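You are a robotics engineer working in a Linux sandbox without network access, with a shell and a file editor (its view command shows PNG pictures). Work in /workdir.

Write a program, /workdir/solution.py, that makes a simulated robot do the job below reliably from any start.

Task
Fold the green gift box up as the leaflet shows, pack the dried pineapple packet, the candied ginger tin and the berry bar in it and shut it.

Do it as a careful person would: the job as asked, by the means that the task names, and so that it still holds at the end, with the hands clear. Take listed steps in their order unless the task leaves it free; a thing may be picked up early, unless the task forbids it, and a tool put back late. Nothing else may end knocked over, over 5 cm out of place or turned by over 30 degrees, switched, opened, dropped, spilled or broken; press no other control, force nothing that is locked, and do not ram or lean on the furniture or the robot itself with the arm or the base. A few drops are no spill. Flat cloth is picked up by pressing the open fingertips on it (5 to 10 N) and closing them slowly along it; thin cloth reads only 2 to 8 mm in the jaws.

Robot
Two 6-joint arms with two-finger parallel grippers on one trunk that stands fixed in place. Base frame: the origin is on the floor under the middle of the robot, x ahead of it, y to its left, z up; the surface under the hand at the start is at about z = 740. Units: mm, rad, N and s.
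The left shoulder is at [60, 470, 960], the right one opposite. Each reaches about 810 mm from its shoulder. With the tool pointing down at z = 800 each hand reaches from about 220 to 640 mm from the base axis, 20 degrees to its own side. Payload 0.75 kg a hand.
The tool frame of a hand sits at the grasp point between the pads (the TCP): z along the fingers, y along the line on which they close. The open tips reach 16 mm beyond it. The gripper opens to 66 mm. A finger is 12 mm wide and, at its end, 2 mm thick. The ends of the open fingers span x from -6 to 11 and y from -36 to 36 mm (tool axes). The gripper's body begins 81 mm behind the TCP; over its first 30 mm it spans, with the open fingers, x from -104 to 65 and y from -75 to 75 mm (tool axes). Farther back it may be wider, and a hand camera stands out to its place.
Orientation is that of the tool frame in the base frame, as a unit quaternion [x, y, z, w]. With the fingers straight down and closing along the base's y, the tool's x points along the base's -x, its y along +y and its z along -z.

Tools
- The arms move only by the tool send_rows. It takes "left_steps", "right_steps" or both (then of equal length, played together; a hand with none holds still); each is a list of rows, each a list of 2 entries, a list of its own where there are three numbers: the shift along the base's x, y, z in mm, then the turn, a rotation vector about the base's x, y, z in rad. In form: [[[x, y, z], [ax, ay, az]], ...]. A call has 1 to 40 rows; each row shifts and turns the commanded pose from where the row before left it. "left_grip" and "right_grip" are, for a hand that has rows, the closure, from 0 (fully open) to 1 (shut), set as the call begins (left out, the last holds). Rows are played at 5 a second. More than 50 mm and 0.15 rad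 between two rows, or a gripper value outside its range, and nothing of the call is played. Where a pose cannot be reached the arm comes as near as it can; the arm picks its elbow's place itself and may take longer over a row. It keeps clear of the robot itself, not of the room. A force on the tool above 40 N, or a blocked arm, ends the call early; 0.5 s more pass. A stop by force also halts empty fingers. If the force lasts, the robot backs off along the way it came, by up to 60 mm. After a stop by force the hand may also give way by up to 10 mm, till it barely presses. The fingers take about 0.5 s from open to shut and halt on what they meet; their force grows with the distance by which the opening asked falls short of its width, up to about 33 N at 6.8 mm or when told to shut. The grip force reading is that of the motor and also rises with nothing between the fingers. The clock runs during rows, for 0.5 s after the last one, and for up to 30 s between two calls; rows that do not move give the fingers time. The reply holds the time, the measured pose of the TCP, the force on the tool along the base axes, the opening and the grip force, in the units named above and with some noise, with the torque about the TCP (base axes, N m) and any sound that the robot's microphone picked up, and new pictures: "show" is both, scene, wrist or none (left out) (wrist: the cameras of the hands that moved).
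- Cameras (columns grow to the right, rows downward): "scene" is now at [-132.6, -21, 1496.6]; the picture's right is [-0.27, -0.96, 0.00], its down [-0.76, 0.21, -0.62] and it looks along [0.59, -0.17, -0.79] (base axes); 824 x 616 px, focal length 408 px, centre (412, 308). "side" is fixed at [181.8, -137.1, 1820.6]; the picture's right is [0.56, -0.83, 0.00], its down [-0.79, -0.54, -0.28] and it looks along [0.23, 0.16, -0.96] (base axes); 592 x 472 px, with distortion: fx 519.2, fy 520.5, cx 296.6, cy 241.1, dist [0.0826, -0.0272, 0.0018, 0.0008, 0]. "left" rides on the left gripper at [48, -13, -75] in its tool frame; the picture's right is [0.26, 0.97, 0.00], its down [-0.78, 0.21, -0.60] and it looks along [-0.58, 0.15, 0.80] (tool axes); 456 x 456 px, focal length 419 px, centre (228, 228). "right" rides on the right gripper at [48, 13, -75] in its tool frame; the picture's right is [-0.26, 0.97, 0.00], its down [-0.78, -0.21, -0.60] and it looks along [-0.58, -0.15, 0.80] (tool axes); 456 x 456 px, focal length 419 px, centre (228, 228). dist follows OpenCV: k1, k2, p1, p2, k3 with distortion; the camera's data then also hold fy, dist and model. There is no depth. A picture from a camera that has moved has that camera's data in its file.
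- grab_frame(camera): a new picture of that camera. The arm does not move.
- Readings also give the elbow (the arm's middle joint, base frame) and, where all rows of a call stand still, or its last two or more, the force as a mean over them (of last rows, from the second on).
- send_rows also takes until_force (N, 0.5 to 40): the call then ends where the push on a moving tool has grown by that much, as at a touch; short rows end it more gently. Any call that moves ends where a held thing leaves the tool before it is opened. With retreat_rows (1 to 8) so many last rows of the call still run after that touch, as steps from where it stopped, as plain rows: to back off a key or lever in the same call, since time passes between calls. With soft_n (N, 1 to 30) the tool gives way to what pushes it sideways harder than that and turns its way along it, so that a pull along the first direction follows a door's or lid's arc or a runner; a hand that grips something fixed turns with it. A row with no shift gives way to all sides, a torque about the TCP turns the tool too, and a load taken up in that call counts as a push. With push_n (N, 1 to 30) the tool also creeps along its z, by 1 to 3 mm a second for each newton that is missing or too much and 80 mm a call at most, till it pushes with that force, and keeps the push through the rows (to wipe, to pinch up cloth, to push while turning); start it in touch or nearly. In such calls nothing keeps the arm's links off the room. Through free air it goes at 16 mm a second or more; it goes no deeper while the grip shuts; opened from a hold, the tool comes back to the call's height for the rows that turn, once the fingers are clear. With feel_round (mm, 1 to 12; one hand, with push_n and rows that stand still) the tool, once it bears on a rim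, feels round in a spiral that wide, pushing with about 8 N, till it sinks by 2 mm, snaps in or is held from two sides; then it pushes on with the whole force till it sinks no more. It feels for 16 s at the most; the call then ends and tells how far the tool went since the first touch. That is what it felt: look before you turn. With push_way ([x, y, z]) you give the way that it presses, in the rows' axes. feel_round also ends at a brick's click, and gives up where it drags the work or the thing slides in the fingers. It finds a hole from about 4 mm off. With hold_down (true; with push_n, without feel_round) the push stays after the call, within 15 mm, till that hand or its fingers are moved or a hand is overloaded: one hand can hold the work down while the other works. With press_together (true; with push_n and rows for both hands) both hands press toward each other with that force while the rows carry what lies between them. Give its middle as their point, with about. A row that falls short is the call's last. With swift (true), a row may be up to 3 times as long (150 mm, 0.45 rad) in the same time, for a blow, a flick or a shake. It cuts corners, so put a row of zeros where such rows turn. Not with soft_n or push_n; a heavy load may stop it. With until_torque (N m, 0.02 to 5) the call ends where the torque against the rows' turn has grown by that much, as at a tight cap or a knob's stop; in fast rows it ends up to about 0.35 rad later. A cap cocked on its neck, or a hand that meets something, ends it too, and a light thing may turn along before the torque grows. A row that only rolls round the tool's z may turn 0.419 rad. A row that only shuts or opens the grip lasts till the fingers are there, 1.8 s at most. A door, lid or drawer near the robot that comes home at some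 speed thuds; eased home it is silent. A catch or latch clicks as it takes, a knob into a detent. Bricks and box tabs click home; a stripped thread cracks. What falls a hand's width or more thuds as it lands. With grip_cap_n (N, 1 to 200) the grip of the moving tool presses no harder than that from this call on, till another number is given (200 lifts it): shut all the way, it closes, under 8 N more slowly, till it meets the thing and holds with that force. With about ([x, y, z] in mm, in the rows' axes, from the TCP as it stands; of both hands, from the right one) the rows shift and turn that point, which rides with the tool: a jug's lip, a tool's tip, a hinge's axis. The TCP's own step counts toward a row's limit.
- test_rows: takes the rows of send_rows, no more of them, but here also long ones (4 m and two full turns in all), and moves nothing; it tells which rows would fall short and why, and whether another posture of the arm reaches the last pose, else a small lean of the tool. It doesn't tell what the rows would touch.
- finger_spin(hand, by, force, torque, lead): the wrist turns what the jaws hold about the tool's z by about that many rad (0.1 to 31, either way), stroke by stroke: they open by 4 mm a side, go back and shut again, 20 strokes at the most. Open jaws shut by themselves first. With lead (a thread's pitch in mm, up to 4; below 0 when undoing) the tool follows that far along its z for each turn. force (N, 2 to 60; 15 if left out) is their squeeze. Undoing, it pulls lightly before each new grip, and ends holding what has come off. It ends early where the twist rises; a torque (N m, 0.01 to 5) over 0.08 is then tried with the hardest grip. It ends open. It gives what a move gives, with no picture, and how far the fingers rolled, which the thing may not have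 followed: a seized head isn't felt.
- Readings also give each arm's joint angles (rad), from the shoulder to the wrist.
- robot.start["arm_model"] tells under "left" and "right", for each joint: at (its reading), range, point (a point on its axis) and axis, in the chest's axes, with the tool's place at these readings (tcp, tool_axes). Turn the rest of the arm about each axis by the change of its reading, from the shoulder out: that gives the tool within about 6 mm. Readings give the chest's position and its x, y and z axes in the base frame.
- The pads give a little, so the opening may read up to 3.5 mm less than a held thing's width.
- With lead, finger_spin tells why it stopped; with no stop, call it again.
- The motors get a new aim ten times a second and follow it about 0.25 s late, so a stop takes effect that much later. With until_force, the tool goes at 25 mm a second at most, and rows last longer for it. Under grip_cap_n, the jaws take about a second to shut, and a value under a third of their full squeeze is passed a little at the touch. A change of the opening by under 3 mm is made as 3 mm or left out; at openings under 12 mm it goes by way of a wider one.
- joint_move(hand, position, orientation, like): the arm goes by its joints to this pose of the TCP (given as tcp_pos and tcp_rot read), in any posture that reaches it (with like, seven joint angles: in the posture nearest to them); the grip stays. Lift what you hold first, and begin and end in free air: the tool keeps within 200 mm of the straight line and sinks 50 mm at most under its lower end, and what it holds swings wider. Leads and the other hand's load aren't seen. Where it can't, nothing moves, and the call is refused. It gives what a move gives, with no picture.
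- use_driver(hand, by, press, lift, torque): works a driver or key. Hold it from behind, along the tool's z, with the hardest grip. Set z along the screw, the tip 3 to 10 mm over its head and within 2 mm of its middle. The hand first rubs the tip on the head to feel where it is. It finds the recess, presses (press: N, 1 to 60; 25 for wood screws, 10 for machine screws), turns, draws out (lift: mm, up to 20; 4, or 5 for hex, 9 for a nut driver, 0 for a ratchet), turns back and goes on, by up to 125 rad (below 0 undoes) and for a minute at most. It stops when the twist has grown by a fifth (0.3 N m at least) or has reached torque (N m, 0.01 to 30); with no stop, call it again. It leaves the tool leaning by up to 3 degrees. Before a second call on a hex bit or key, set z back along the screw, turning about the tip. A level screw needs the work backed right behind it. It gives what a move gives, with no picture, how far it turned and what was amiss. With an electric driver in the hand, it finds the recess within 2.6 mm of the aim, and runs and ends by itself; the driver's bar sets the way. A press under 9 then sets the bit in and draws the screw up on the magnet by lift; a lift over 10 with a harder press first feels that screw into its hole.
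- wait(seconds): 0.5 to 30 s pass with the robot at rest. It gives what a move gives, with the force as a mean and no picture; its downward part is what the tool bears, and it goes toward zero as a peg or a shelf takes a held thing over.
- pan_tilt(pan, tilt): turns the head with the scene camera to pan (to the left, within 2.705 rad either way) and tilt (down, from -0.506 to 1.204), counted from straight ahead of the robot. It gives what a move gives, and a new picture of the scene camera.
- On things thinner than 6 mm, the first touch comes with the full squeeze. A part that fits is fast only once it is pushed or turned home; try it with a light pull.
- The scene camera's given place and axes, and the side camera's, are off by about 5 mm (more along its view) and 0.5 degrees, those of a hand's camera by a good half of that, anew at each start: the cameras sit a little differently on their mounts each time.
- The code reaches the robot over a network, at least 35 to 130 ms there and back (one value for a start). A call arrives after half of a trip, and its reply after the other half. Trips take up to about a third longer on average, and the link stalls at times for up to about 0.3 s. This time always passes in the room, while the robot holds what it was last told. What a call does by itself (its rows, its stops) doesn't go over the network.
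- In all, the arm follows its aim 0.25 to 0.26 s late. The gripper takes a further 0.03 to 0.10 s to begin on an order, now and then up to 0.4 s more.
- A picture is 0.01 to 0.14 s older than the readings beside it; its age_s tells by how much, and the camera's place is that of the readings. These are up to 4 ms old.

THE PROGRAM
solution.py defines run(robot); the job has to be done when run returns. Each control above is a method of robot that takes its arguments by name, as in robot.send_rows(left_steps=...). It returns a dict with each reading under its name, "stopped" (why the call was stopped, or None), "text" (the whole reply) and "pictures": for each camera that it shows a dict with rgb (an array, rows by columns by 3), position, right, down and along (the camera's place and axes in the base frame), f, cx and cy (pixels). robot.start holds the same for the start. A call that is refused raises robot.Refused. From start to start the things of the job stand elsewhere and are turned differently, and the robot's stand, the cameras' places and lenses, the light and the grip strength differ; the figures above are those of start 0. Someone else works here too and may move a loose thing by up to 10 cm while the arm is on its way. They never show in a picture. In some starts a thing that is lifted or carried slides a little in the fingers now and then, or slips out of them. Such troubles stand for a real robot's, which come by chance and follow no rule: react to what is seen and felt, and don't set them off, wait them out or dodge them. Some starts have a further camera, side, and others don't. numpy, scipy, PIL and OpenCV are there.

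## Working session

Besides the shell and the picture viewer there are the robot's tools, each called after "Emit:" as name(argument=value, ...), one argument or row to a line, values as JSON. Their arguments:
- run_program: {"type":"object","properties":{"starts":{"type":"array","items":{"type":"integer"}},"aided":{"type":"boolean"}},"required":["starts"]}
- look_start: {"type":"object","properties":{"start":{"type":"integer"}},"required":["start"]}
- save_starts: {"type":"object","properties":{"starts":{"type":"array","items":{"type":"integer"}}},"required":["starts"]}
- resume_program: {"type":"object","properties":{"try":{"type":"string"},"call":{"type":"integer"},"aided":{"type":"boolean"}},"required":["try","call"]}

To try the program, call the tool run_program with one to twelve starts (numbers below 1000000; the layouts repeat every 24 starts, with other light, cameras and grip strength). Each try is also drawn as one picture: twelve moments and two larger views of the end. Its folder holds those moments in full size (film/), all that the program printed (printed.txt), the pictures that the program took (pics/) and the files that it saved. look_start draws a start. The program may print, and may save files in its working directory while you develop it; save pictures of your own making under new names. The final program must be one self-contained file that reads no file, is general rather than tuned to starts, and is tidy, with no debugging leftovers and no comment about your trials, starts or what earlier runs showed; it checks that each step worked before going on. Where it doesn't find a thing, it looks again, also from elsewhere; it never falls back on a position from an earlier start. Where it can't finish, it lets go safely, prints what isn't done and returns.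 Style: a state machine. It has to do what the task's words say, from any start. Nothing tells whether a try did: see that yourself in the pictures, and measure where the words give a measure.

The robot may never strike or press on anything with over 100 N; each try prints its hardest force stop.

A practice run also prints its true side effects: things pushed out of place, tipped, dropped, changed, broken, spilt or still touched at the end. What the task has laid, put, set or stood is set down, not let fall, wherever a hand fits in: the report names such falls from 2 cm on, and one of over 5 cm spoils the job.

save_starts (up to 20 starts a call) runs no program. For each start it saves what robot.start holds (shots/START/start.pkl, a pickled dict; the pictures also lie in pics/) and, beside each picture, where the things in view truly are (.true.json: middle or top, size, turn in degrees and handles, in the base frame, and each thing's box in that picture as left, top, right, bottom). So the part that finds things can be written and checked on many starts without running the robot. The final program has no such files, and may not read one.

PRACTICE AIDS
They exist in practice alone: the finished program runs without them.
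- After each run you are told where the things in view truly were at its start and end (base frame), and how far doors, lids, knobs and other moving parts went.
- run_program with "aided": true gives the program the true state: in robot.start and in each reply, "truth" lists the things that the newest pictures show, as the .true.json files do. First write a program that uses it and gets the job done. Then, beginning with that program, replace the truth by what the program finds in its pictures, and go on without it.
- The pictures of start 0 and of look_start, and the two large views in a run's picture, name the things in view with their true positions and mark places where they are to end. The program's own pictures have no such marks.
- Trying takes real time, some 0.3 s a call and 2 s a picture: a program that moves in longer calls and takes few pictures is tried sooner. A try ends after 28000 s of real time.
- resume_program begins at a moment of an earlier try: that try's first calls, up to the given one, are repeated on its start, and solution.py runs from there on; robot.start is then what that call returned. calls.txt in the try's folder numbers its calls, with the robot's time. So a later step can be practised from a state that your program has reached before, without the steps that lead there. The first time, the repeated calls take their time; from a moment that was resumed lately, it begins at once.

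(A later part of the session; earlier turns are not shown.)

```bash
cd /workdir && cat src/40_plan.py src/43_touch.py src/50_job.py
```

```text
# ---------------------------------------------------------------- ways through free air

JOINT_STEP = vec(0.05, 0.05, 0.06, 0.12, 0.1, 0.13)


class Planner(Mover):
    """Takes a hand from place to place without touching the box, the things or the other arm."""

    def __init__(self, robot):
        super().__init__(robot)
        self.box = None
        self.bench = None
        self.goods = {}   # places of the goods that lie on the table
        self.packed = {}  # places, in the box's frame, of those that lie in the box
        self.unsure = set()  # the goods that have to be looked for again
        self.spots_tried = []  # where goods were to be put aside
        self.reseated = collections.Counter()  # how often each has been moved in the box
        self.in_hand = None  # name, grasp and former place of the one that is being carried

    def things(self, without=None):
        """Points on everything on the table but the box."""
        points = [np.zeros((0, 3)) if self.bench is None else self.bench.points]
        return np.vstack(points + [good_surface(name, place) for name, place in self.goods.items() if name != without])

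    def obstacles(self, name, without=None):
        card = [] if self.box is None else [self.box.surface()]
        card += [good_surface(good, self.in_box(place), TABLE + CARD) for good, place in self.packed.items() if good != without]
        return np.vstack([self.arms[OTHER[name]].surface(), self.things(without)] + card)

    def in_box(self, place):
        """A place in the box's frame as a place on the table."""
        return np.r_[to_table(place[:2], self.box.place), place[2] + self.box.place[2]]

    def room(self, name, q, gap, points):
        """How far the hand, and what it carries, stay from the points, the table and the robot."""
        arm = self.arms[name]
        room = min(*arm.clearance(q, gap, points), arm.headroom(q), arm.tip(q)[2] - TABLE)
        if arm.carried is not None:
            p, R = arm.pose(q)
            carried, near = p + arm.carried @ R.T, points[abs(points - p).max(1) < 100]
            room = min(room, carried[:, 2].min() - TABLE, cdist(carried, near).min(initial=60))
        return room

    def parked(self, name):
        """Joint angles at which a hand is out of the way and its camera looks at the work place."""
        arm = self.arms[name]
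        eye, (at, axes) = vec(290, 350 * arm.side - 15, 1070), arm.camera_in_tool()
        R = tool_frame(vec(430, -15 - 70 * arm.side, TABLE + 20) - eye, UP) @ axes.T
        return arm.solve(eye - R @ at, R)

    def park(self, *names):
        for name in names:
            self.travel(name, self.parked(name))

    def detours(self, name, q):
        """Joint angles near q, with the hand raised or drawn back."""
        arm = self.arms[name]
        p, R = arm.pose(q)
        home = unit((SHOULDER[name] - p) * (1, 1, 0))
        shifts = [way * length for way in (UP, -R[:, 2], unit(UP + home), unit(UP - (1, 0, 0)))
                  for length in (35, 80, 140, 210)]
        return [q] + [near for near in (arm.solve(p + shift, R) for shift in shifts) if near is not None]

    def travel(self, name, target, gap=None, margin=20, **options):
        """Swing to the joint angles by the shortest of some ways that keep clear of everything."""
        arm, points = self.arms[name], self.obstacles(name)
        if abs(target - arm.goal).max() < 1e-6 and (gap is None or abs(gap - arm.gap) < 2):
            return
        widest = max(arm.gap, gap or 0)
        ends = [(arm.tip(q), self.room(name, q, widest, points)) for q in (arm.goal, target)]
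        known = {}

        def free(a, b):
            key = a.tobytes(), b.tobytes()
            if key not in known:
                count = 1 + int(2.5 * max(abs(b - a) / JOINT_STEP))
                steps = (a + (b - a) * t for t in np.random.default_rng(0).permutation(np.linspace(0, 1, count + 1)))
                known[key] = all(self.room(name, q, widest, points) > min(
                    [margin] + [room - 2 + 0.1 * np.linalg.norm(arm.tip(q) - tip) for tip, room in ends]) for q in steps)
            return known[key]

        middles = [], [self.parked(name)], [arm.solve(vec(330, 180 * arm.side, 1000), DOWN)]
        ways = [[arm.goal, a] + middle + [b, target] for a in self.detours(name, arm.goal)
                for b in self.detours(name, target) for middle in middles]
        for way in sorted(ways, key=lambda way: np.linalg.norm(np.diff(way, axis=0) / JOINT_STEP, axis=1).sum()):
            if all(free(way[k], way[k + 1]) for k in [0, -2] + list(range(1, len(way) - 2))):
                goals = [a + (b - a) * t for a, b in zip(way, way[1:])
                         for t in np.linspace(0, 1, 1 + int(np.ceil(max(abs(b - a) / JOINT_STEP))))[1:]] + [target]
                arm.trim = np.zeros(6)
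                return self.play({name: goals}, None if gap is None else {name: gap},
                                 loads={name: [ZERO] * len(goals)}, **options)
        raise Failed(f"the {name} hand finds no free way to {np.round(arm.tip(target))}")

    def joints(self, name, poses):
        """Joint goals for a chain of poses (tip, axes), or None where the arm cannot follow it."""
        goals = []
        for tip, R, *_ in poses:
            q = self.arms[name].solve(*at_tip(tip, R))
            if q is None or goals and abs(q - goals[-1]).max() > 0.9:
                return None
            goals.append(q)
        return goals

    def reach(self, name, tip, R, gap=None, **options):
        q = self.arms[name].solve(*at_tip(tip, R))
        if q is None:
            raise Failed(f"the {name} hand does not reach {np.round(tip)}")
        self.travel(name, q, gap, **options)

    def now(self, name):
        """Where the finger ends are meant to be, and the tool's axes."""
        arm = self.arms[name]
        return arm.tip(arm.goal), arm.pose(arm.goal)[1]

    def slide(self, name, *tips, **options):
        """Move the finger ends along straight lines without turning the hand."""
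        R = self.now(name)[1]
        self.go(name, *[at_tip(tip, R) for tip in tips], **options)

    def stroke(self, name, steps, gap=None, **options):
        """Move through steps (tip, axes, force with which the finger ends push)."""
        goals = self.joints(name, [self.now(name)] + steps)
        if goals is None:
            raise Failed(f"the {name} arm cannot follow a stroke to {np.round(steps[-1][0])}")
        self.play({name: goals[1:]}, None if gap is None else {name: gap},
                  loads={name: [load for _, _, load in steps]}, **options)


# ---------------------------------------------------------------- touching the card

SLIDING_FRICTION = 0.3


def unloaded(poses):
    return [(tip, R, ZERO) for tip, R in poses]


def backed(pose, length):
    """The pose drawn back along the fingers."""
    return pose[0] - pose[1][:, 2] * length, pose[1]


class Toucher(Observer):
    """Holds down, drags and pinches."""

    def swept(self, name, poses, gap):
        """Points on a hand on its way through the poses."""
        goals = self.joints(name, poses)
        if goals is None:
            raise Failed(f"the {name} arm cannot follow a stroke to {np.round(poses[-1][0])}")
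        return np.vstack([self.arms[name].surface(q, gap) for q in goals[::1 + len(goals) // 6] + goals[-1:]])

    def pressing_poses(self, name, paths, points, hands=np.zeros((0, 3))):
        """Poses in which the shut fingertips follow one of the paths, as steep and as far from everything as can be."""
        arm, best = self.arms[name], (-99, None)
        for rank, path in enumerate(paths):
            home = np.arctan2(*(SHOULDER[name] - path[0])[1::-1]) / DEG
            for elevation, aside, roll in itertools.product((82, 70, 60, 51, 43), range(-75, 76, 15), (0, 90, -90)):
                cost = 0.25 * (90 - elevation) + 0.03 * abs(aside) + 3 * rank
                if 50 - cost < best[0]:
                    continue
                R = Box((0, 0, 0)).tool(home + aside, elevation, roll)
                poses = [(point + UP * tip_drop(R, 0), R) for point in path]
                goals = self.joints(name, [(poses[0][0] + 22 * UP, R)] + poses + [(poses[-1][0] + 22 * UP, R)])
                if goals is None:
                    continue
                room = 25
                for q in goals[1:-1][::1 + len(path) // 4] + goals[-2:-1]:
                    room = min(room, *arm.clearance(q, 0, points), min(arm.clearance(q, 0, hands)) - 14,
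                               arm.headroom(q), (q[2] - 0.5) * 120, (q[4] - 0.15) * 120, (2.9 - abs(q[5])) * 60)
                if room > 4 and 2 * room - cost > best[0]:
                    best = 2 * room - cost, poses
        return best[1]

    def press_on(self, name, pose, force):
        tip, R = pose
        self.reach(name, tip + 22 * UP, R, 0)
        self.confirm_box()
        self.stroke(name, [(tip + UP * height, R, -UP * force * share)
                           for height, share in ((12, 0), (5, 0), (2, 0), (0, 0), (0, 0.3), (0, 0.6), (0, 1))])

    def hold_down(self, name, spots, force, shapes, hands):
        """Press the card on the table at one of the spots, clear of the shapes it takes and of the other hand's way."""
        points = np.vstack([shape.raised() for shape in shapes[::1 + len(shapes) // 10] + shapes[-1:]] + [self.things()])
        poses = self.pressing_poses(name, [[self.box.point(x, y, CARD / 2)] for x, y in spots], points, hands)
        if poses is None:
            raise Failed(f"the {name} hand finds no room to hold the card down")
        self.press_on(name, poses[0], force)

    def lift_off(self, name, height=22):
        """End a push and raise the fingertips."""
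        tip, R = self.now(name)
        sideways = self.arms[name].load * (1, 1, 0)
        self.stroke(name, [(tip, R, sideways), (tip + UP * height / 2, R, sideways), (tip + UP * height, R, ZERO)])

    def drag(self, poses, force):
        """Press with one or both hands and take what is under the fingertips along their poses."""
        goals, loads = {}, {}
        for name, own in poses.items():
            self.press_on(name, own[0], force)
            ways = np.gradient([tip for tip, _ in own], axis=0)
            ways /= np.linalg.norm(ways, axis=1, keepdims=True) + 0.2
            goals[name], loads[name] = self.joints(name, own), list(force * (SLIDING_FRICTION * ways - UP))
        self.play(goals, loads=loads, rest=2)
        for name in poses:
            trace("drag", name, self.arms[name].tip() - self.now(name)[0], self.arms[name].force)
        for name, own in poses.items():
            tip, R = np.r_[self.arms[name].tip()[:2], own[-1][0][2]], own[-1][1]
            self.stroke(name, [(tip, R, -UP * force), (tip, R, ZERO), (tip + 10 * UP, R, ZERO), (tip + 22 * UP, R, ZERO)])

    def take(self, name, pose, approach, thickness=CARD, gap=24):
        """Come along the fingers to the pose and shut the jaws on the card there."""
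        self.reach(name, *backed(pose, approach), gap)
        self.confirm_box()
        self.slide(name, pose[0], step=8)
        self.settle(name)
        self.grip(name, 0)
        trace("  take", name, self.arms[name].gap)
        if not max(0.35, thickness - 3.5) < self.arms[name].gap < thickness + 3:
            raise Failed(f"the {name} jaws missed the card")

    def leave(self, name, back=34, gap=22):
        """Open the jaws and draw them back."""
        self.stroke(name, unloaded([self.now(name)]))
        self.grip(name, gap, grip_cap_n=200)
        self.slide(name, backed(self.now(name), back)[0])

    def best_pinch(self, name, panel, pinches, shapes, hands=np.zeros((0, 3))):
        """The pinch with which a hand follows a panel through the shapes with the most room."""
        arm, things, best = self.arms[name], self.things(), (0, None)
        for pinch in pinches:
            poses = [shape.pinch(panel, *pinch) for shape in shapes]
            goals = self.joints(name, [backed(poses[0], 30)] + poses + [backed(poses[-1], 34)])
            if goals is None:
                continue
            room = 40
            for q, shape in list(zip(goals, shapes[:1] + shapes + shapes[-1:]))[::2]:
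                room = min(room, min(arm.clearance(q, 10, hands)) - 12, min(arm.clearance(q, 10, things)),
                           arm.clearance(q, 10, shape.surface())[0], arm.headroom(q) + 10,
                           (q[2] - 0.5) * 100, (q[4] - 0.2) * 150)
            if room > best[0]:
                best = room, pinch
        trace("  pinch", name, panel, best)
        if best[1] is None:
            raise Failed(f"the {name} hand finds no way to take the {panel}")
        return best[1]

    def follow(self, name, panel, pinch, shapes, load=ZERO):
        """Take a pinched panel through the shapes."""
        self.stroke(name, [(*shape.pinch(panel, *pinch), load) for shape in shapes])
        self.box = shapes[-1]

    def dwell(self, seconds=5):
        """Give a crease time to set."""
        self.note(self.robot.wait(seconds=seconds))


# ---------------------------------------------------------------- the state machine

class Job(Closer):
    """Each state looks at the work, then either does one step and stays, or passes on to the state it returns."""

    VISITS = 20  # to one state, before the job is given up

    def __init__(self, robot):
        super().__init__(robot)
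        self.locked = set()  # the side walls whose tabs are home
        self.failed = False  # whether the last step failed

    def astray(self, stage, distance, turn):
        """Whether the box is off its place for a stage. After a failed step, less is allowed."""
        miss, share = self.stage(stage) - self.box.place, 0.4 if self.failed else 1
        return np.linalg.norm(miss[:2]) > distance * share or abs(wrap(miss[2])) > turn * share * DEG

    def survey(self):
        """find the box, the goods and what else stands on the table"""
        for name in HANDS:
            self.synchronise(name)
        self.park(*HANDS)
        scene = self.see_blank()
        found = {name: find_good(scene, name, (450, 50), 330) for name in SIZE}
        self.goods = {name: place for name, (score, place) in found.items() if score > GOOD_SCORE}
        self.bench = Bench([scene], self.box.place, self.goods)
        views = [scene] + self.calibrate_arm(LEFT) + self.calibrate_arm(RIGHT)
        self.bench = Bench(views, self.box.place, self.goods)
        views += [self.view_from_above(LEFT, spot) for spot in ((340, 330), (480, 330), (400, 170))]
        self.bench = Bench(views, self.box.place, self.goods)
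        for name in SIZE:
            self.see_good(name)
        self.bench = Bench(views, self.box.place, self.goods)
        return self.align

    def align_step(self):
        """Clear the way or drag the blank on. Tells whether there was anything to do."""
        legs = self.route() if self.astray("flat", 12, 3) else [[self.box.place]]
        places = [place for leg in legs for place in leg]
        in_the_way = self.in_the_way(places)
        if in_the_way:
            self.make_room(in_the_way, places)
        elif len(places) > 1:
            self.drag_blank(legs[0])
        return bool(in_the_way) or len(places) > 1

    def align(self):
        """bring the flat box to the work place"""
        self.find_unsure()
        self.park(*HANDS)
        self.see_blank()
        if self.align_step():
            return self.align
        for name in HANDS:
            self.calibrate_arm(name)
        return self.front_and_back

    def front_and_back(self):
        """fold the front and back walls up"""
        angles = self.look()
        if angles["front"] > 72 and angles["back"] > 62:
            return self.ears
        if angles["back"] < 40 and self.astray("flat", 25, 8):
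            self.align_step()
        elif angles["back"] > 62:
            self.raise_front()
        elif angles[WING] < 17:
            self.scoop_wing()
        elif angles[WING] < 48:
            self.raise_wing()
        elif angles["front"] < 15:
            self.crease_front()
        else:
            self.raise_back()
        return self.front_and_back

    def next_ear(self):
        """The first ear that is not folded in yet."""
        ears = [(name, wall) for name in (RIGHT, LEFT) for wall in ("back", "front")]
        return next((ear for ear in ears if self.box.angles["%s %s ear" % ear] < 74), None)

    def ears(self):
        """fold the four ears in"""
        self.look()
        if self.astray("walls", 22, 7):
            self.shift_by_front()
        elif self.next_ear():
            self.fold_ear(*self.next_ear())
        else:
            return self.sides
        return self.ears

    def stands(self, name):
        """Whether a side wall stays rolled over by itself."""
        angles = self.box.angles
        return angles[name + " outer"] > 78 and angles[name + " top"] + angles[name + " inner"] > 150

    def sides(self):
        """fold the side walls over the ears"""
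        angles = self.look()
        self.locked &= {name for name in HANDS if self.stands(name)}
        name = next((name for name in (RIGHT, LEFT) if name not in self.locked), None)
        if name is None:
            return self.fill
        clicks = self.clicks
        if self.stands(name):
            self.press_side(name)
            self.locked.add(name)
        elif self.astray("walls", 22, 7):
            self.shift_by_front()
        elif angles[name + " outer"] < 14:
            self.crease_side(name)
        else:
            self.fold_side(name)
        if self.clicks > clicks:
            self.locked.add(name)
        return self.sides

    def fill(self):
        """pack the goods"""
        self.look()
        self.see_packed()
        self.find_unsure()
        missing = [name for name in SIZE if name not in self.packed]
        if not missing and not self.misplaced():
            return self.lid
        if self.astray("fill", 20, 8):
            self.shift_by_wall("fill")
        elif self.misplaced():
            self.reseat(self.misplaced())
        else:
            self.pack(missing[0])
        return self.fill

    def lid(self):
        """fold the lid's flaps and shut the box"""
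        angles = self.look()
        if angles["lid"] > 84:
            return None
        if self.astray("lid", 14, 6):
            self.shift_by_wall("lid")
        elif angles["lid"] < -30:
            self.raise_lid()
        elif angles["right wing"] < 79:
            self.fold_wing(RIGHT)
        elif angles["left wing"] < 79:
            self.fold_wing(LEFT)
        elif angles["tuck"] < 50:
            self.fold_tuck()
        else:
            self.shut_lid()
        return self.lid

    def free_hands(self):
        """Set down what is being carried, let go of the card and draw both hands back."""
        if self.in_hand:
            self.put_back()
        for name in HANDS:
            with contextlib.suppress(Failed):
                if self.arms[name].tip()[2] < TABLE + 200:
                    self.leave(name, 45, OPEN * (self.arms[name].gap > 0.35))

    def run(self):
        state, visits = self.survey, collections.Counter()
        while state is not None:
            visits[state] += 1
            if visits[state] > self.VISITS:
                print("Not done: could not", state.__doc__)
                return
            try:
                state, self.failed = state(), False
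            except Failed as trouble:
                print("Trying again:", trouble)
                self.failed = True
                self.free_hands()
```

```bash
cd /workdir && cat src/47_fold.py src/49_lid.py
```

```text
# ---------------------------------------------------------------- folding the tray

WING = "right wing"
WING_PINCH = (114, 138, (-1, 0), 23, 1)


class Folder(Aligner):
    """The steps that turn the flat blank into an open tray."""

    def hold_lid(self, shapes, hands):
        self.hold_down(LEFT, [(-45, 150), (-55, 125), (-60, 80)], 14, shapes, hands)

    def scoop_wing(self, push=8.0, gap=30):
        """Lift the lid's wing off the table: one finger presses against its edge and takes it up by friction."""
        box, R = self.box.bent({WING: 0}), self.box.tool(0, 86, 90)
        inward = box.way(-1, 0)
        beside = R[:, 1] * np.sign(R[:, 1] @ inward) * gap / 2
        edge = box.point(119.2, 160, 0, WING)
        tip = np.r_[(edge + beside)[:2], TABLE + tip_drop(R, gap)]
        start = tip - 5 * inward
        self.hold_lid([self.box], self.swept(RIGHT, [(start, R), (start + box.way(-40, 0, 45), R)], gap))
        self.reach(RIGHT, start + 22 * UP, R, gap)
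        self.slide(RIGHT, start + 3 * UP)
        self.settle(RIGHT, 1.5)
        self.stroke(RIGHT, [(start, R, -UP * force) for force in (0, 2, 4)])
        tip[2] = self.arms[RIGHT].tip()[2]
        self.stroke(RIGHT, [(tip, R, inward * push * t - (4 + 3 * t) * UP) for t in np.linspace(0, 1, 5)], rest=2)
        steps = [(tip, R, inward * push - force * UP) for force in (5, 3, 1.5)]
        for angle in range(0, 58, 3):
            shape = box.bent({WING: angle})
            load = inward * np.interp(angle, (21, 57), (push, 3)) + min(angle / 15, 1) * shape.way(0, 0, 1, WING)
            steps.append((shape.point(119.2, 160, 0, WING) + tip - edge, R, load))
        self.stroke(RIGHT, steps)
        self.stroke(RIGHT, unloaded([(steps[-1][0] + 5 * UP, R), (steps[-1][0] + 22 * UP - 15 * inward, R)]))
        self.lift_off(LEFT)
        self.box = box.bent({WING: 30})

    def sweep(self, panel, x, y, R, face, upto, hold, gap=0):
        """Fold a flap that already stands off the table, pushing its free edge (x, y) with the side of the fingers.

        At the angle face the flap lies along that side; from there on the fingertips push behind it."""
        def pose(angle, off=0.0):
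            flap = self.box.bent({panel: max(angle, face)})
            edge = self.box.bent({panel: angle}).point(x, y, 0, panel)
            tip = edge - flap.way(*(12 * vec(*PANELS[panel][2])), 2.5 + off, panel)
            return np.r_[tip[:2], max(tip[2], TABLE + 3.5 + tip_drop(R, gap))], R

        def push(angle):
            return np.interp(angle, (upto - 20, upto), (2, 4)) * self.box.bent({panel: max(angle, face - 30)}).way(0, 0, 1, panel)

        first = self.box.angles[panel]
        angles = np.linspace(first, upto, 2 + int(abs(upto - first) / 9))
        hold(self.box.bending({panel: upto}), self.swept(RIGHT, [pose(angle) for angle in angles], gap))
        self.reach(RIGHT, *pose(first, 7), gap)
        self.stroke(RIGHT, [(*pose(first), ZERO)] + [(*pose(angle), push(angle)) for angle in angles])
        self.dwell()
        self.stroke(RIGHT, unloaded([pose(angle, 3) for angle in np.linspace(upto, upto / 2, 7)[1:]] + [pose(upto / 2, 14)]))
        self.lift_off(LEFT)
        self.box = self.box.bent({panel: 0.57 * upto})

    def raise_wing(self):
        self.sweep(WING, 119.2, 160, self.box.tool(0, 60, 90), 84, 112, self.hold_lid)

    def crease_front(self):
        """Hold the front wall down and lift all the rest by the wing, so that the wall stands off the table afterwards."""
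        start = self.box.bent({"front": 0}, "front")
        up = start.bending({"front": 56, "lid": -39}, step=4)
        self.hold_down(LEFT, [(-25, -80), (-50, -80), (-50, -70)], 10, up,
                       self.swept(RIGHT, [shape.pinch(WING, *WING_PINCH) for shape in up], 10))
        self.take(RIGHT, self.box.pinch(WING, *WING_PINCH), 36)
        self.follow(RIGHT, WING, WING_PINCH, up, 1.5 * UP)
        self.dwell(3)
        self.lift_off(LEFT, 12)
        self.slide(LEFT, self.now(LEFT)[0] + start.way(-20, -50, 50))
        self.follow(RIGHT, WING, WING_PINCH, up[-1].bending({"front": 0, "lid": 0, "back": 21}, step=4))
        self.leave(RIGHT, 40)
        self.box = self.box.bent({"front": 30, "back": 0})

    def raise_back(self):
        """Fold the back wall in by the wing; the lid bends back and stays level, out of the way.

        The jaws can start the lid's crease only through a nearly flat wing, so they turn it flat on the way."""
        keys = (35, -4, 50), (70, -8, 15), (100, -50, 15), (122, -97, 35), (157, -146, 50)
        up = self.box.bending(*[{"back": back, "lid": lid, WING: wing} for back, lid, wing in keys
                                if back > self.box.angles["back"] and lid < self.box.angles["lid"]])
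        down = up[-1].bending({"back": 110, "lid": -103}, {"back": 92, "lid": -86, WING: 108}, step=9)
        self.hold_down(LEFT, [(-25, -10), (-50, -20), (-65, -25)], 14, up,
                       self.swept(RIGHT, [shape.pinch(WING, *WING_PINCH) for shape in up], 10))
        self.take(RIGHT, self.box.pinch(WING, *WING_PINCH), 36)
        self.stroke(RIGHT, [(*shape.pinch(WING, *WING_PINCH), np.interp(shape.angles["back"], (0, 150), (1, 3))
                             * shape.way(0, 0, 1, "back")) for shape in up[1:]])
        self.dwell(12)
        self.follow(RIGHT, WING, WING_PINCH, down)
        self.leave(RIGHT, 40)
        self.lift_off(LEFT)
        self.box = self.box.bent({"back": 73, "lid": -78, WING: 58})

    def raise_front(self):
        """Fold the front wall in with both open fingers, the hand leaning toward the robot as far as there is room."""
        arm, behind = self.arms[RIGHT], self.box.point(0, -101, -12, "front")
        for elevation in (65, 72, 80, 88):
            q = arm.solve(*at_tip(behind, self.box.tool(-90, elevation)))
            if q is not None and arm.headroom(q) > 8:
                break
        self.sweep("front", 0, -101, self.box.tool(-90, elevation), 162 - elevation, 155, lambda shapes, hands:
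                   self.hold_down(LEFT, [(-55, 24), (-75, 24), (-110, 20), (-160, 20)], 13, shapes, hands), 62)

    def shift_by_front(self):
        """Slide the box by its front wall to where both hands can work on its sides."""
        shapes = self.box.sliding(self.stage("walls"))
        pinch = self.best_pinch(RIGHT, "front", [(x, -101, (a, 1), 16, flip) for x in (35, 55) for a in (0, -0.25)
                                                 for flip in (1, -1)], shapes)
        self.take(RIGHT, self.box.pinch("front", *pinch), 28)
        self.follow(RIGHT, "front", pinch, shapes)
        self.settle(RIGHT)
        self.leave(RIGHT)

    def fold_ear(self, name, wall):
        """Pinch an ear from above and twist it round its crease, well past square."""
        panel, g, end = f"{name} {wall} ear", SIGN[name], 1 if wall == "back" else -1
        upright = self.box.bent({wall: 90})
        inward = upright.bending({panel: 152})
        back = inward[-1].bending({panel: 94}, step=9)
        pinch = self.best_pinch(name, panel, [(118 * g, 90 * end, (-a * g, -end), 12, flip)
                                              for a in (0.17, 0.05) for flip in (1, -1)], inward + back)
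        self.hold_down(OTHER[name], [(-160 * g, 0), (-115 * g, 0)], 10, [self.box],
                       self.swept(name, [shape.pinch(panel, *pinch) for shape in inward], 24))
        self.take(name, self.box.pinch(panel, *pinch), 28)
        angle = self.box.angles[wall]
        self.follow(name, panel, pinch, inward, -UP)
        self.dwell()
        self.follow(name, panel, pinch, back, -UP)
        self.leave(name)
        self.lift_off(OTHER[name])
        self.box = self.box.bent({wall: angle, panel: 90})

    def crease_side(self, name):
        """Roll the box over on its side wall, so that the wall stands off the table afterwards."""
        g, outer = SIGN[name], name + " outer"
        up = self.box.bent({outer: 0}, outer).bending({outer: 50}, step=6)
        down = up[::-1] + up[0].bending({"front": 93}, step=2)
        pinch = self.best_pinch(name, "front", [(x * g, -101, (a * g, 1), 20, flip) for x in (35, 50) for a in (0.27, 0.1)
                                                for flip in (1, -1)], up + down)
        self.take(name, self.box.pinch("front", *pinch), 32)
        self.follow(name, "front", pinch, up, -2 * UP)
        self.dwell(3)
        self.follow(name, "front", pinch, down, -2 * UP)
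        self.leave(name)
        self.box = self.box.bent({outer: 24})

    def astride(self, name, x, z, lean, gap):
        """Pose of jaws across a side wall, the inner finger's end at (x, z), the hand leaning outward."""
        g = SIGN[name]
        R = rot(self.box.way(1, 0) * np.interp(lean, (7, 25), (20, 4)) * DEG) @ self.box.tool(90 - 90 * g, 90 - lean, 90 * g)
        return self.box.point(g * x, 0, z) + R[:, 1] * np.sign(R[:, 1] @ self.box.way(g, 0)) * gap / 2, R

    def roll_wall(self, name):
        """Push a side wall up and roll its inner wall over the ears, ending astride of both."""
        g, outer, top, inner = SIGN[name], name + " outer", name + " top", name + " inner"
        first, rolled = self.box.angles[outer], self.box.angles[top] + self.box.angles[inner] > 45
        gap = 44 if rolled else 32

        def behind(angle, off=0):
            """A flat wall is pushed by the inner finger at its far end; a rolled one by the outer finger, lower down."""
            if rolled:
                lean = np.interp(angle, (50, 90), (45, 25))
                x, z = vec(87.5 + off, 0) + rz(angle * DEG)[:2, 0] * 38 + gap * vec(-np.cos(lean * DEG), np.sin(lean * DEG))
                return self.astride(name, x, z, lean, gap)
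            z = max(10, 104 * np.sin(angle * DEG) - np.interp(angle, (20, 90), (18, 27)))
            return self.astride(name, 85.2 + 104 * np.cos(angle * DEG) + off, z, np.interp(angle, (20, 90), (32, 25)), 0)

        self.reach(name, *behind(first, 32 if rolled else 17), gap * rolled)
        self.stroke(name, unloaded([behind(first, 8)])
                    + [(*behind(angle), self.box.way(-1.5 * g, 0)) for angle in np.linspace(first, 90, 10)])
        if not rolled:
            steps = []
            for shape in self.box.bent({outer: 90, top: 0, inner: 0}).bending({top: 45, inner: 45}, step=8)[1:]:
                x, _, z = self.box.local(shape.point(g * 162, 0, -1, inner))
                steps.append((*self.astride(name, abs(x), z, 25, gap), 3 * shape.way(0, 0, 1, inner)))
            self.stroke(name, steps, gap)
        self.stroke(name, [(*self.astride(name, 91 - gap - 3 * t, 52 - 24 * t, 25 - 18 * t, gap), -3 * UP)
                           for t in np.linspace(0, 1, 6)])
        self.box = self.box.bent({outer: 90, top: 100, inner: 36})

    def squeeze_wall(self, name, lean):
        """Narrow the jaws on a rolled wall by steps, the outer finger staying where it is. The tabs snap along the floor."""
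        for gap, z, own_lean in ((33, 24, 3), (25, 22, 0), (18, 20, lean), (12, 20, lean), (8, 21, lean), (8, 22, 0)):
            for _ in range(3):
                with contextlib.suppress(Stopped):
                    self.stroke(name, [(*self.astride(name, 86.5 - gap, z, own_lean, gap), -2 * UP)], gap, rest=2)
                    break

    def lock_wall(self, name, clicks):
        """Wipe the inner wall down between the jaws, harder each time, until its tabs add to the clicks heard so far."""
        for squeeze, push in ((12, 15), (17, 20), (22, 25)):
            self.grip(name, 0, rest=6, grip_cap_n=squeeze)
            self.stroke(name, [(*self.astride(name, 79.5, z, 0, 7), -push * share * UP)
                               for z, share in ((22, 0.4), (21, 0.85), (18, 1), (15, 1), (13, 1))], rest=3)
            self.stroke(name, unloaded([(self.arms[name].tip(), self.now(name)[1])]))
            if self.clicks > clicks:
                return
            self.grip(name, 13, grip_cap_n=200)
            self.stroke(name, unloaded([self.astride(name, 74.5, z, 0, 13) for z in (18, 25)]))

    def fold_side(self, name):
        """Fold a side wall over its ears until it hangs inside; the other hand steadies the box."""
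        other, g, clicks = OTHER[name], SIGN[name], self.clicks
        first, ear = self.box.angles[other + " outer"] < 60, other + " back ear"

        def lean_back(*angles):
            self.follow(other, ear, pinch, [self.box.bent({"back": angle, ear: 90}) for angle in angles], -4 * UP)

        if first:
            pinch = self.best_pinch(other, ear, [(-108 * g, 96, (slant * g, -1), 16, -g) for slant in (-0.15, 0, 0.12)],
                                    [self.box.bent({"back": angle}) for angle in (self.box.angles["back"], 91)])
            self.take(other, self.box.pinch(ear, *pinch), 28)
            lean_back(81, 86, 86)
            self.roll_wall(name)
            lean_back(90.5, 90.5)
        else:
            self.hold_wall(other, 20, 0)
            self.roll_wall(name)
            self.leave(other, 50)
            self.park(other)
        self.squeeze_wall(name, 0 if first else -6)
        self.lock_wall(name, clicks)
        self.leave(name, 55, 24 if self.clicks > clicks else OPEN)
        if first:
            self.leave(other, 50)
        self.box = self.box.bent({name + " top": 88, name + " inner": 92})

    def press_side(self, name):
        """Press on a folded side wall until its tabs click into the floor."""
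        g = SIGN[name]
        R = rot(self.box.way(1, 0) * 10 * DEG) @ self.box.tool(90 - 90 * g, 90, 0)
        tip = self.box.point(g * 82, 0, 51.5)
        self.reach(name, tip + 15 * UP, R, 0)
        self.confirm_box()
        self.settle(name)
        self.stroke(name, [(tip, R, -UP * force) for force in (0, 4, 8, 12, 14)], rest=3)
        self.lift_off(name)

    def on_wall(self, box, name, lean, y):
        g = SIGN[name]
        return box.point(g * 82.6, y, 31), rot(box.way(1, 0) * lean * DEG) @ box.tool(90 - 90 * g, 90, 90 * g)

    def hold_wall(self, name, lean, y):
        """Pinch a finished side wall from above, the hand leaning toward the robot."""
        pose = self.on_wall(self.box, name, lean, y)
        self.take(name, pose, 38, 6.5)
        self.stroke(name, [(*pose, -4 * UP)])

    def shift_by_wall(self, stage):
        """Slide the finished tray by a side wall to the place for a stage."""
        shapes = self.box.sliding(self.stage(stage))
        for part in (shapes, shapes[:1 + len(shapes) // 2], shapes[:4]):
            for name, lean in itertools.product((RIGHT, LEFT), (15, 0, 30, -15)):
                poses = [self.on_wall(shape, name, lean, -5) for shape in part]
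                if self.joints(name, [backed(poses[0], 38)] + poses + [backed(poses[-1], 45)]):
                    self.hold_wall(name, lean, -5)
                    self.stroke(name, unloaded(poses))
                    self.box = part[-1]
                    self.settle(name)
                    return self.leave(name, 45)
        raise Failed("the box is out of reach")


# ---------------------------------------------------------------- the lid

class Closer(Filler):
    """Folds the lid's flaps and shuts the box."""

    def raise_lid(self):
        """Swing the lid, which hangs out backward, upright with a finger behind it."""
        def behind(shape, off=0, x=60, force=0):
            angle = shape.angles["lid"]
            R = shape.tool(np.interp(angle, (-80, 0), (0, -5)), np.interp(angle, (-80, 0), (22, 28)))
            tip = shape.point(x, 170, -np.interp(angle, (-80, -40, 0), (19, 17, 8)) - off, "lid")
            return tip, R, force * shape.way(0, 0, 1, "lid")

        up = self.box.bending({"lid": 15}, step=8)
        down = up[-1].bending({"lid": -15}, step=8)
        self.hold_wall(LEFT, 45, 8)
        self.reach(RIGHT, *behind(up[0], 6, 100)[:2], 0)
        self.stroke(RIGHT, [behind(up[0], 6, 80), behind(up[0], 6)] + [behind(shape, force=1.5) for shape in up], rest=4)
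        self.stroke(RIGHT, [behind(shape) for shape in down] + [behind(down[-1], 5, x) for x in (80, 105)])
        self.box = self.box.bent({"lid": -11})
        self.leave(LEFT, 45)

    def bend_flap(self, name, panel, pinches, there, back):
        """Pinch a flap of the lid, take it through the keys there, let its crease set, and come back through the others."""
        there = self.box.bending(*there)
        back = there[-1].bending(*back)
        holder = self.swept(OTHER[name], [self.on_wall(self.box, OTHER[name], 45, 8)], 8)
        pinch = self.best_pinch(name, panel, pinches, there + back, holder)
        self.hold_wall(OTHER[name], 45, 8)
        self.take(name, self.box.pinch(panel, *pinch), 30)
        self.follow(name, panel, pinch, there)
        self.dwell(4)
        self.follow(name, panel, pinch, back)
        self.leave(name, 36)
        self.leave(OTHER[name], 45)

    def fold_wing(self, name):
        g, wing = SIGN[name], name + " wing"
        pinches = [(107.5 * g, 170, (-g * np.cos(pitch * DEG), -np.sin(pitch * DEG)), 0, flip)
                   for pitch in (60, 70, 80, 90) for flip in (1, -1)]
        self.bend_flap(name, wing, pinches, [{"lid": 0}, {wing: 158}], [{wing: 92}])
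        self.box = self.box.bent({"lid": -11, wing: 86})

    def fold_tuck(self):
        pinches = [(-42, 245, (slant, -1), 18, flip) for slant in (0, 0.15, 0.3, 0.5) for flip in (1, -1)]
        self.bend_flap(LEFT, "tuck", pinches, [{"lid": -10, "tuck": 30}, {"lid": -72, "tuck": 125}],
                       [{"lid": -45, "tuck": 85}, {"lid": -15, "tuck": 70}])

    def hold_rim(self, force=16, gap=7):
        """Press on the outer edge of the right wall, where the hand is clear of the closing lid."""
        R = self.box.tool(0, 45, 90)
        tip, load = self.box.point(86, 5, 51) + R[:, 2] * gap / 2, force * self.box.way(-0.22, 0, -1)
        self.reach(RIGHT, *backed((tip, R), 22), gap)
        self.slide(RIGHT, backed((tip, R), 6)[0])
        self.settle(RIGHT)
        self.stroke(RIGHT, [(tip, R, load * share) for share in (0, 0.3, 0.6, 1)], rest=2)

    def shut_lid(self, gap=38):
        """Bring the lid down with the tuck between the open fingers: one bends the tuck in, the other pushes the lid."""
        def finger_at(point, side, elevation, gap):
            R = rot(self.box.way(1, 0) * (90 - elevation) * DEG) @ self.box.tool(180, 78) @ rz(np.pi)
            return point - side * R[:, 1] * np.sign(R[:, 1] @ self.box.way(0, -1)) * gap / 2, R

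        def on_tuck(shape, off=0, force=0):
            lid, tuck = shape.angles["lid"], shape.angles["tuck"]
            elevation = min(180 - lid - np.arcsin(26 * np.sin(tuck * DEG) / gap) / DEG, np.interp(lid, (-10, 40), (70, 90)))
            return *finger_at(shape.point(15, 226.7, -1 - off, "tuck"), 1, elevation, gap), force * shape.way(0, 0, 1, "tuck")

        def on_lid(shape):
            lid = shape.angles["lid"]
            return (*finger_at(shape.point(15, 170, -1, "lid"), -1, np.interp(lid, (71, 90), (72, 80)), 62),
                    -UP * np.interp(lid, (73, 82, 92), (2, 3, 5)))

        self.hold_rim()
        self.reach(LEFT, *on_tuck(self.box, 16)[:2], gap)
        self.confirm_box()
        self.stroke(LEFT, [on_tuck(self.box, 8)])
        self.settle(LEFT)
        steps, first = [on_tuck(self.box, 3), on_tuck(self.box)], self.box.angles["tuck"]
        for lid, tuck, force in ((25, first, 0.5), (45, first + 10, 1), (50, 95, 1.75), (52, 116, 2.5), (71, 116, 2.5)):
            shapes = self.box.bending({"lid": lid, "tuck": tuck}, step=5)[1:]
            steps, self.box = steps + [on_tuck(shape, 0, force) for shape in shapes], shapes[-1]
        self.stroke(LEFT, steps, rest=2)
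        self.grip(LEFT, 62)
        self.stroke(LEFT, [on_lid(shape) for shape in self.box.bending({"lid": 92}, step=3)[1:]], rest=2)
        self.box = self.box.bent({"lid": 90, "tuck": 88})
        self.dwell(4)
        self.lift_off(LEFT, 50)
        self.stroke(RIGHT, unloaded([self.now(RIGHT), backed(self.now(RIGHT), 30)]))
```

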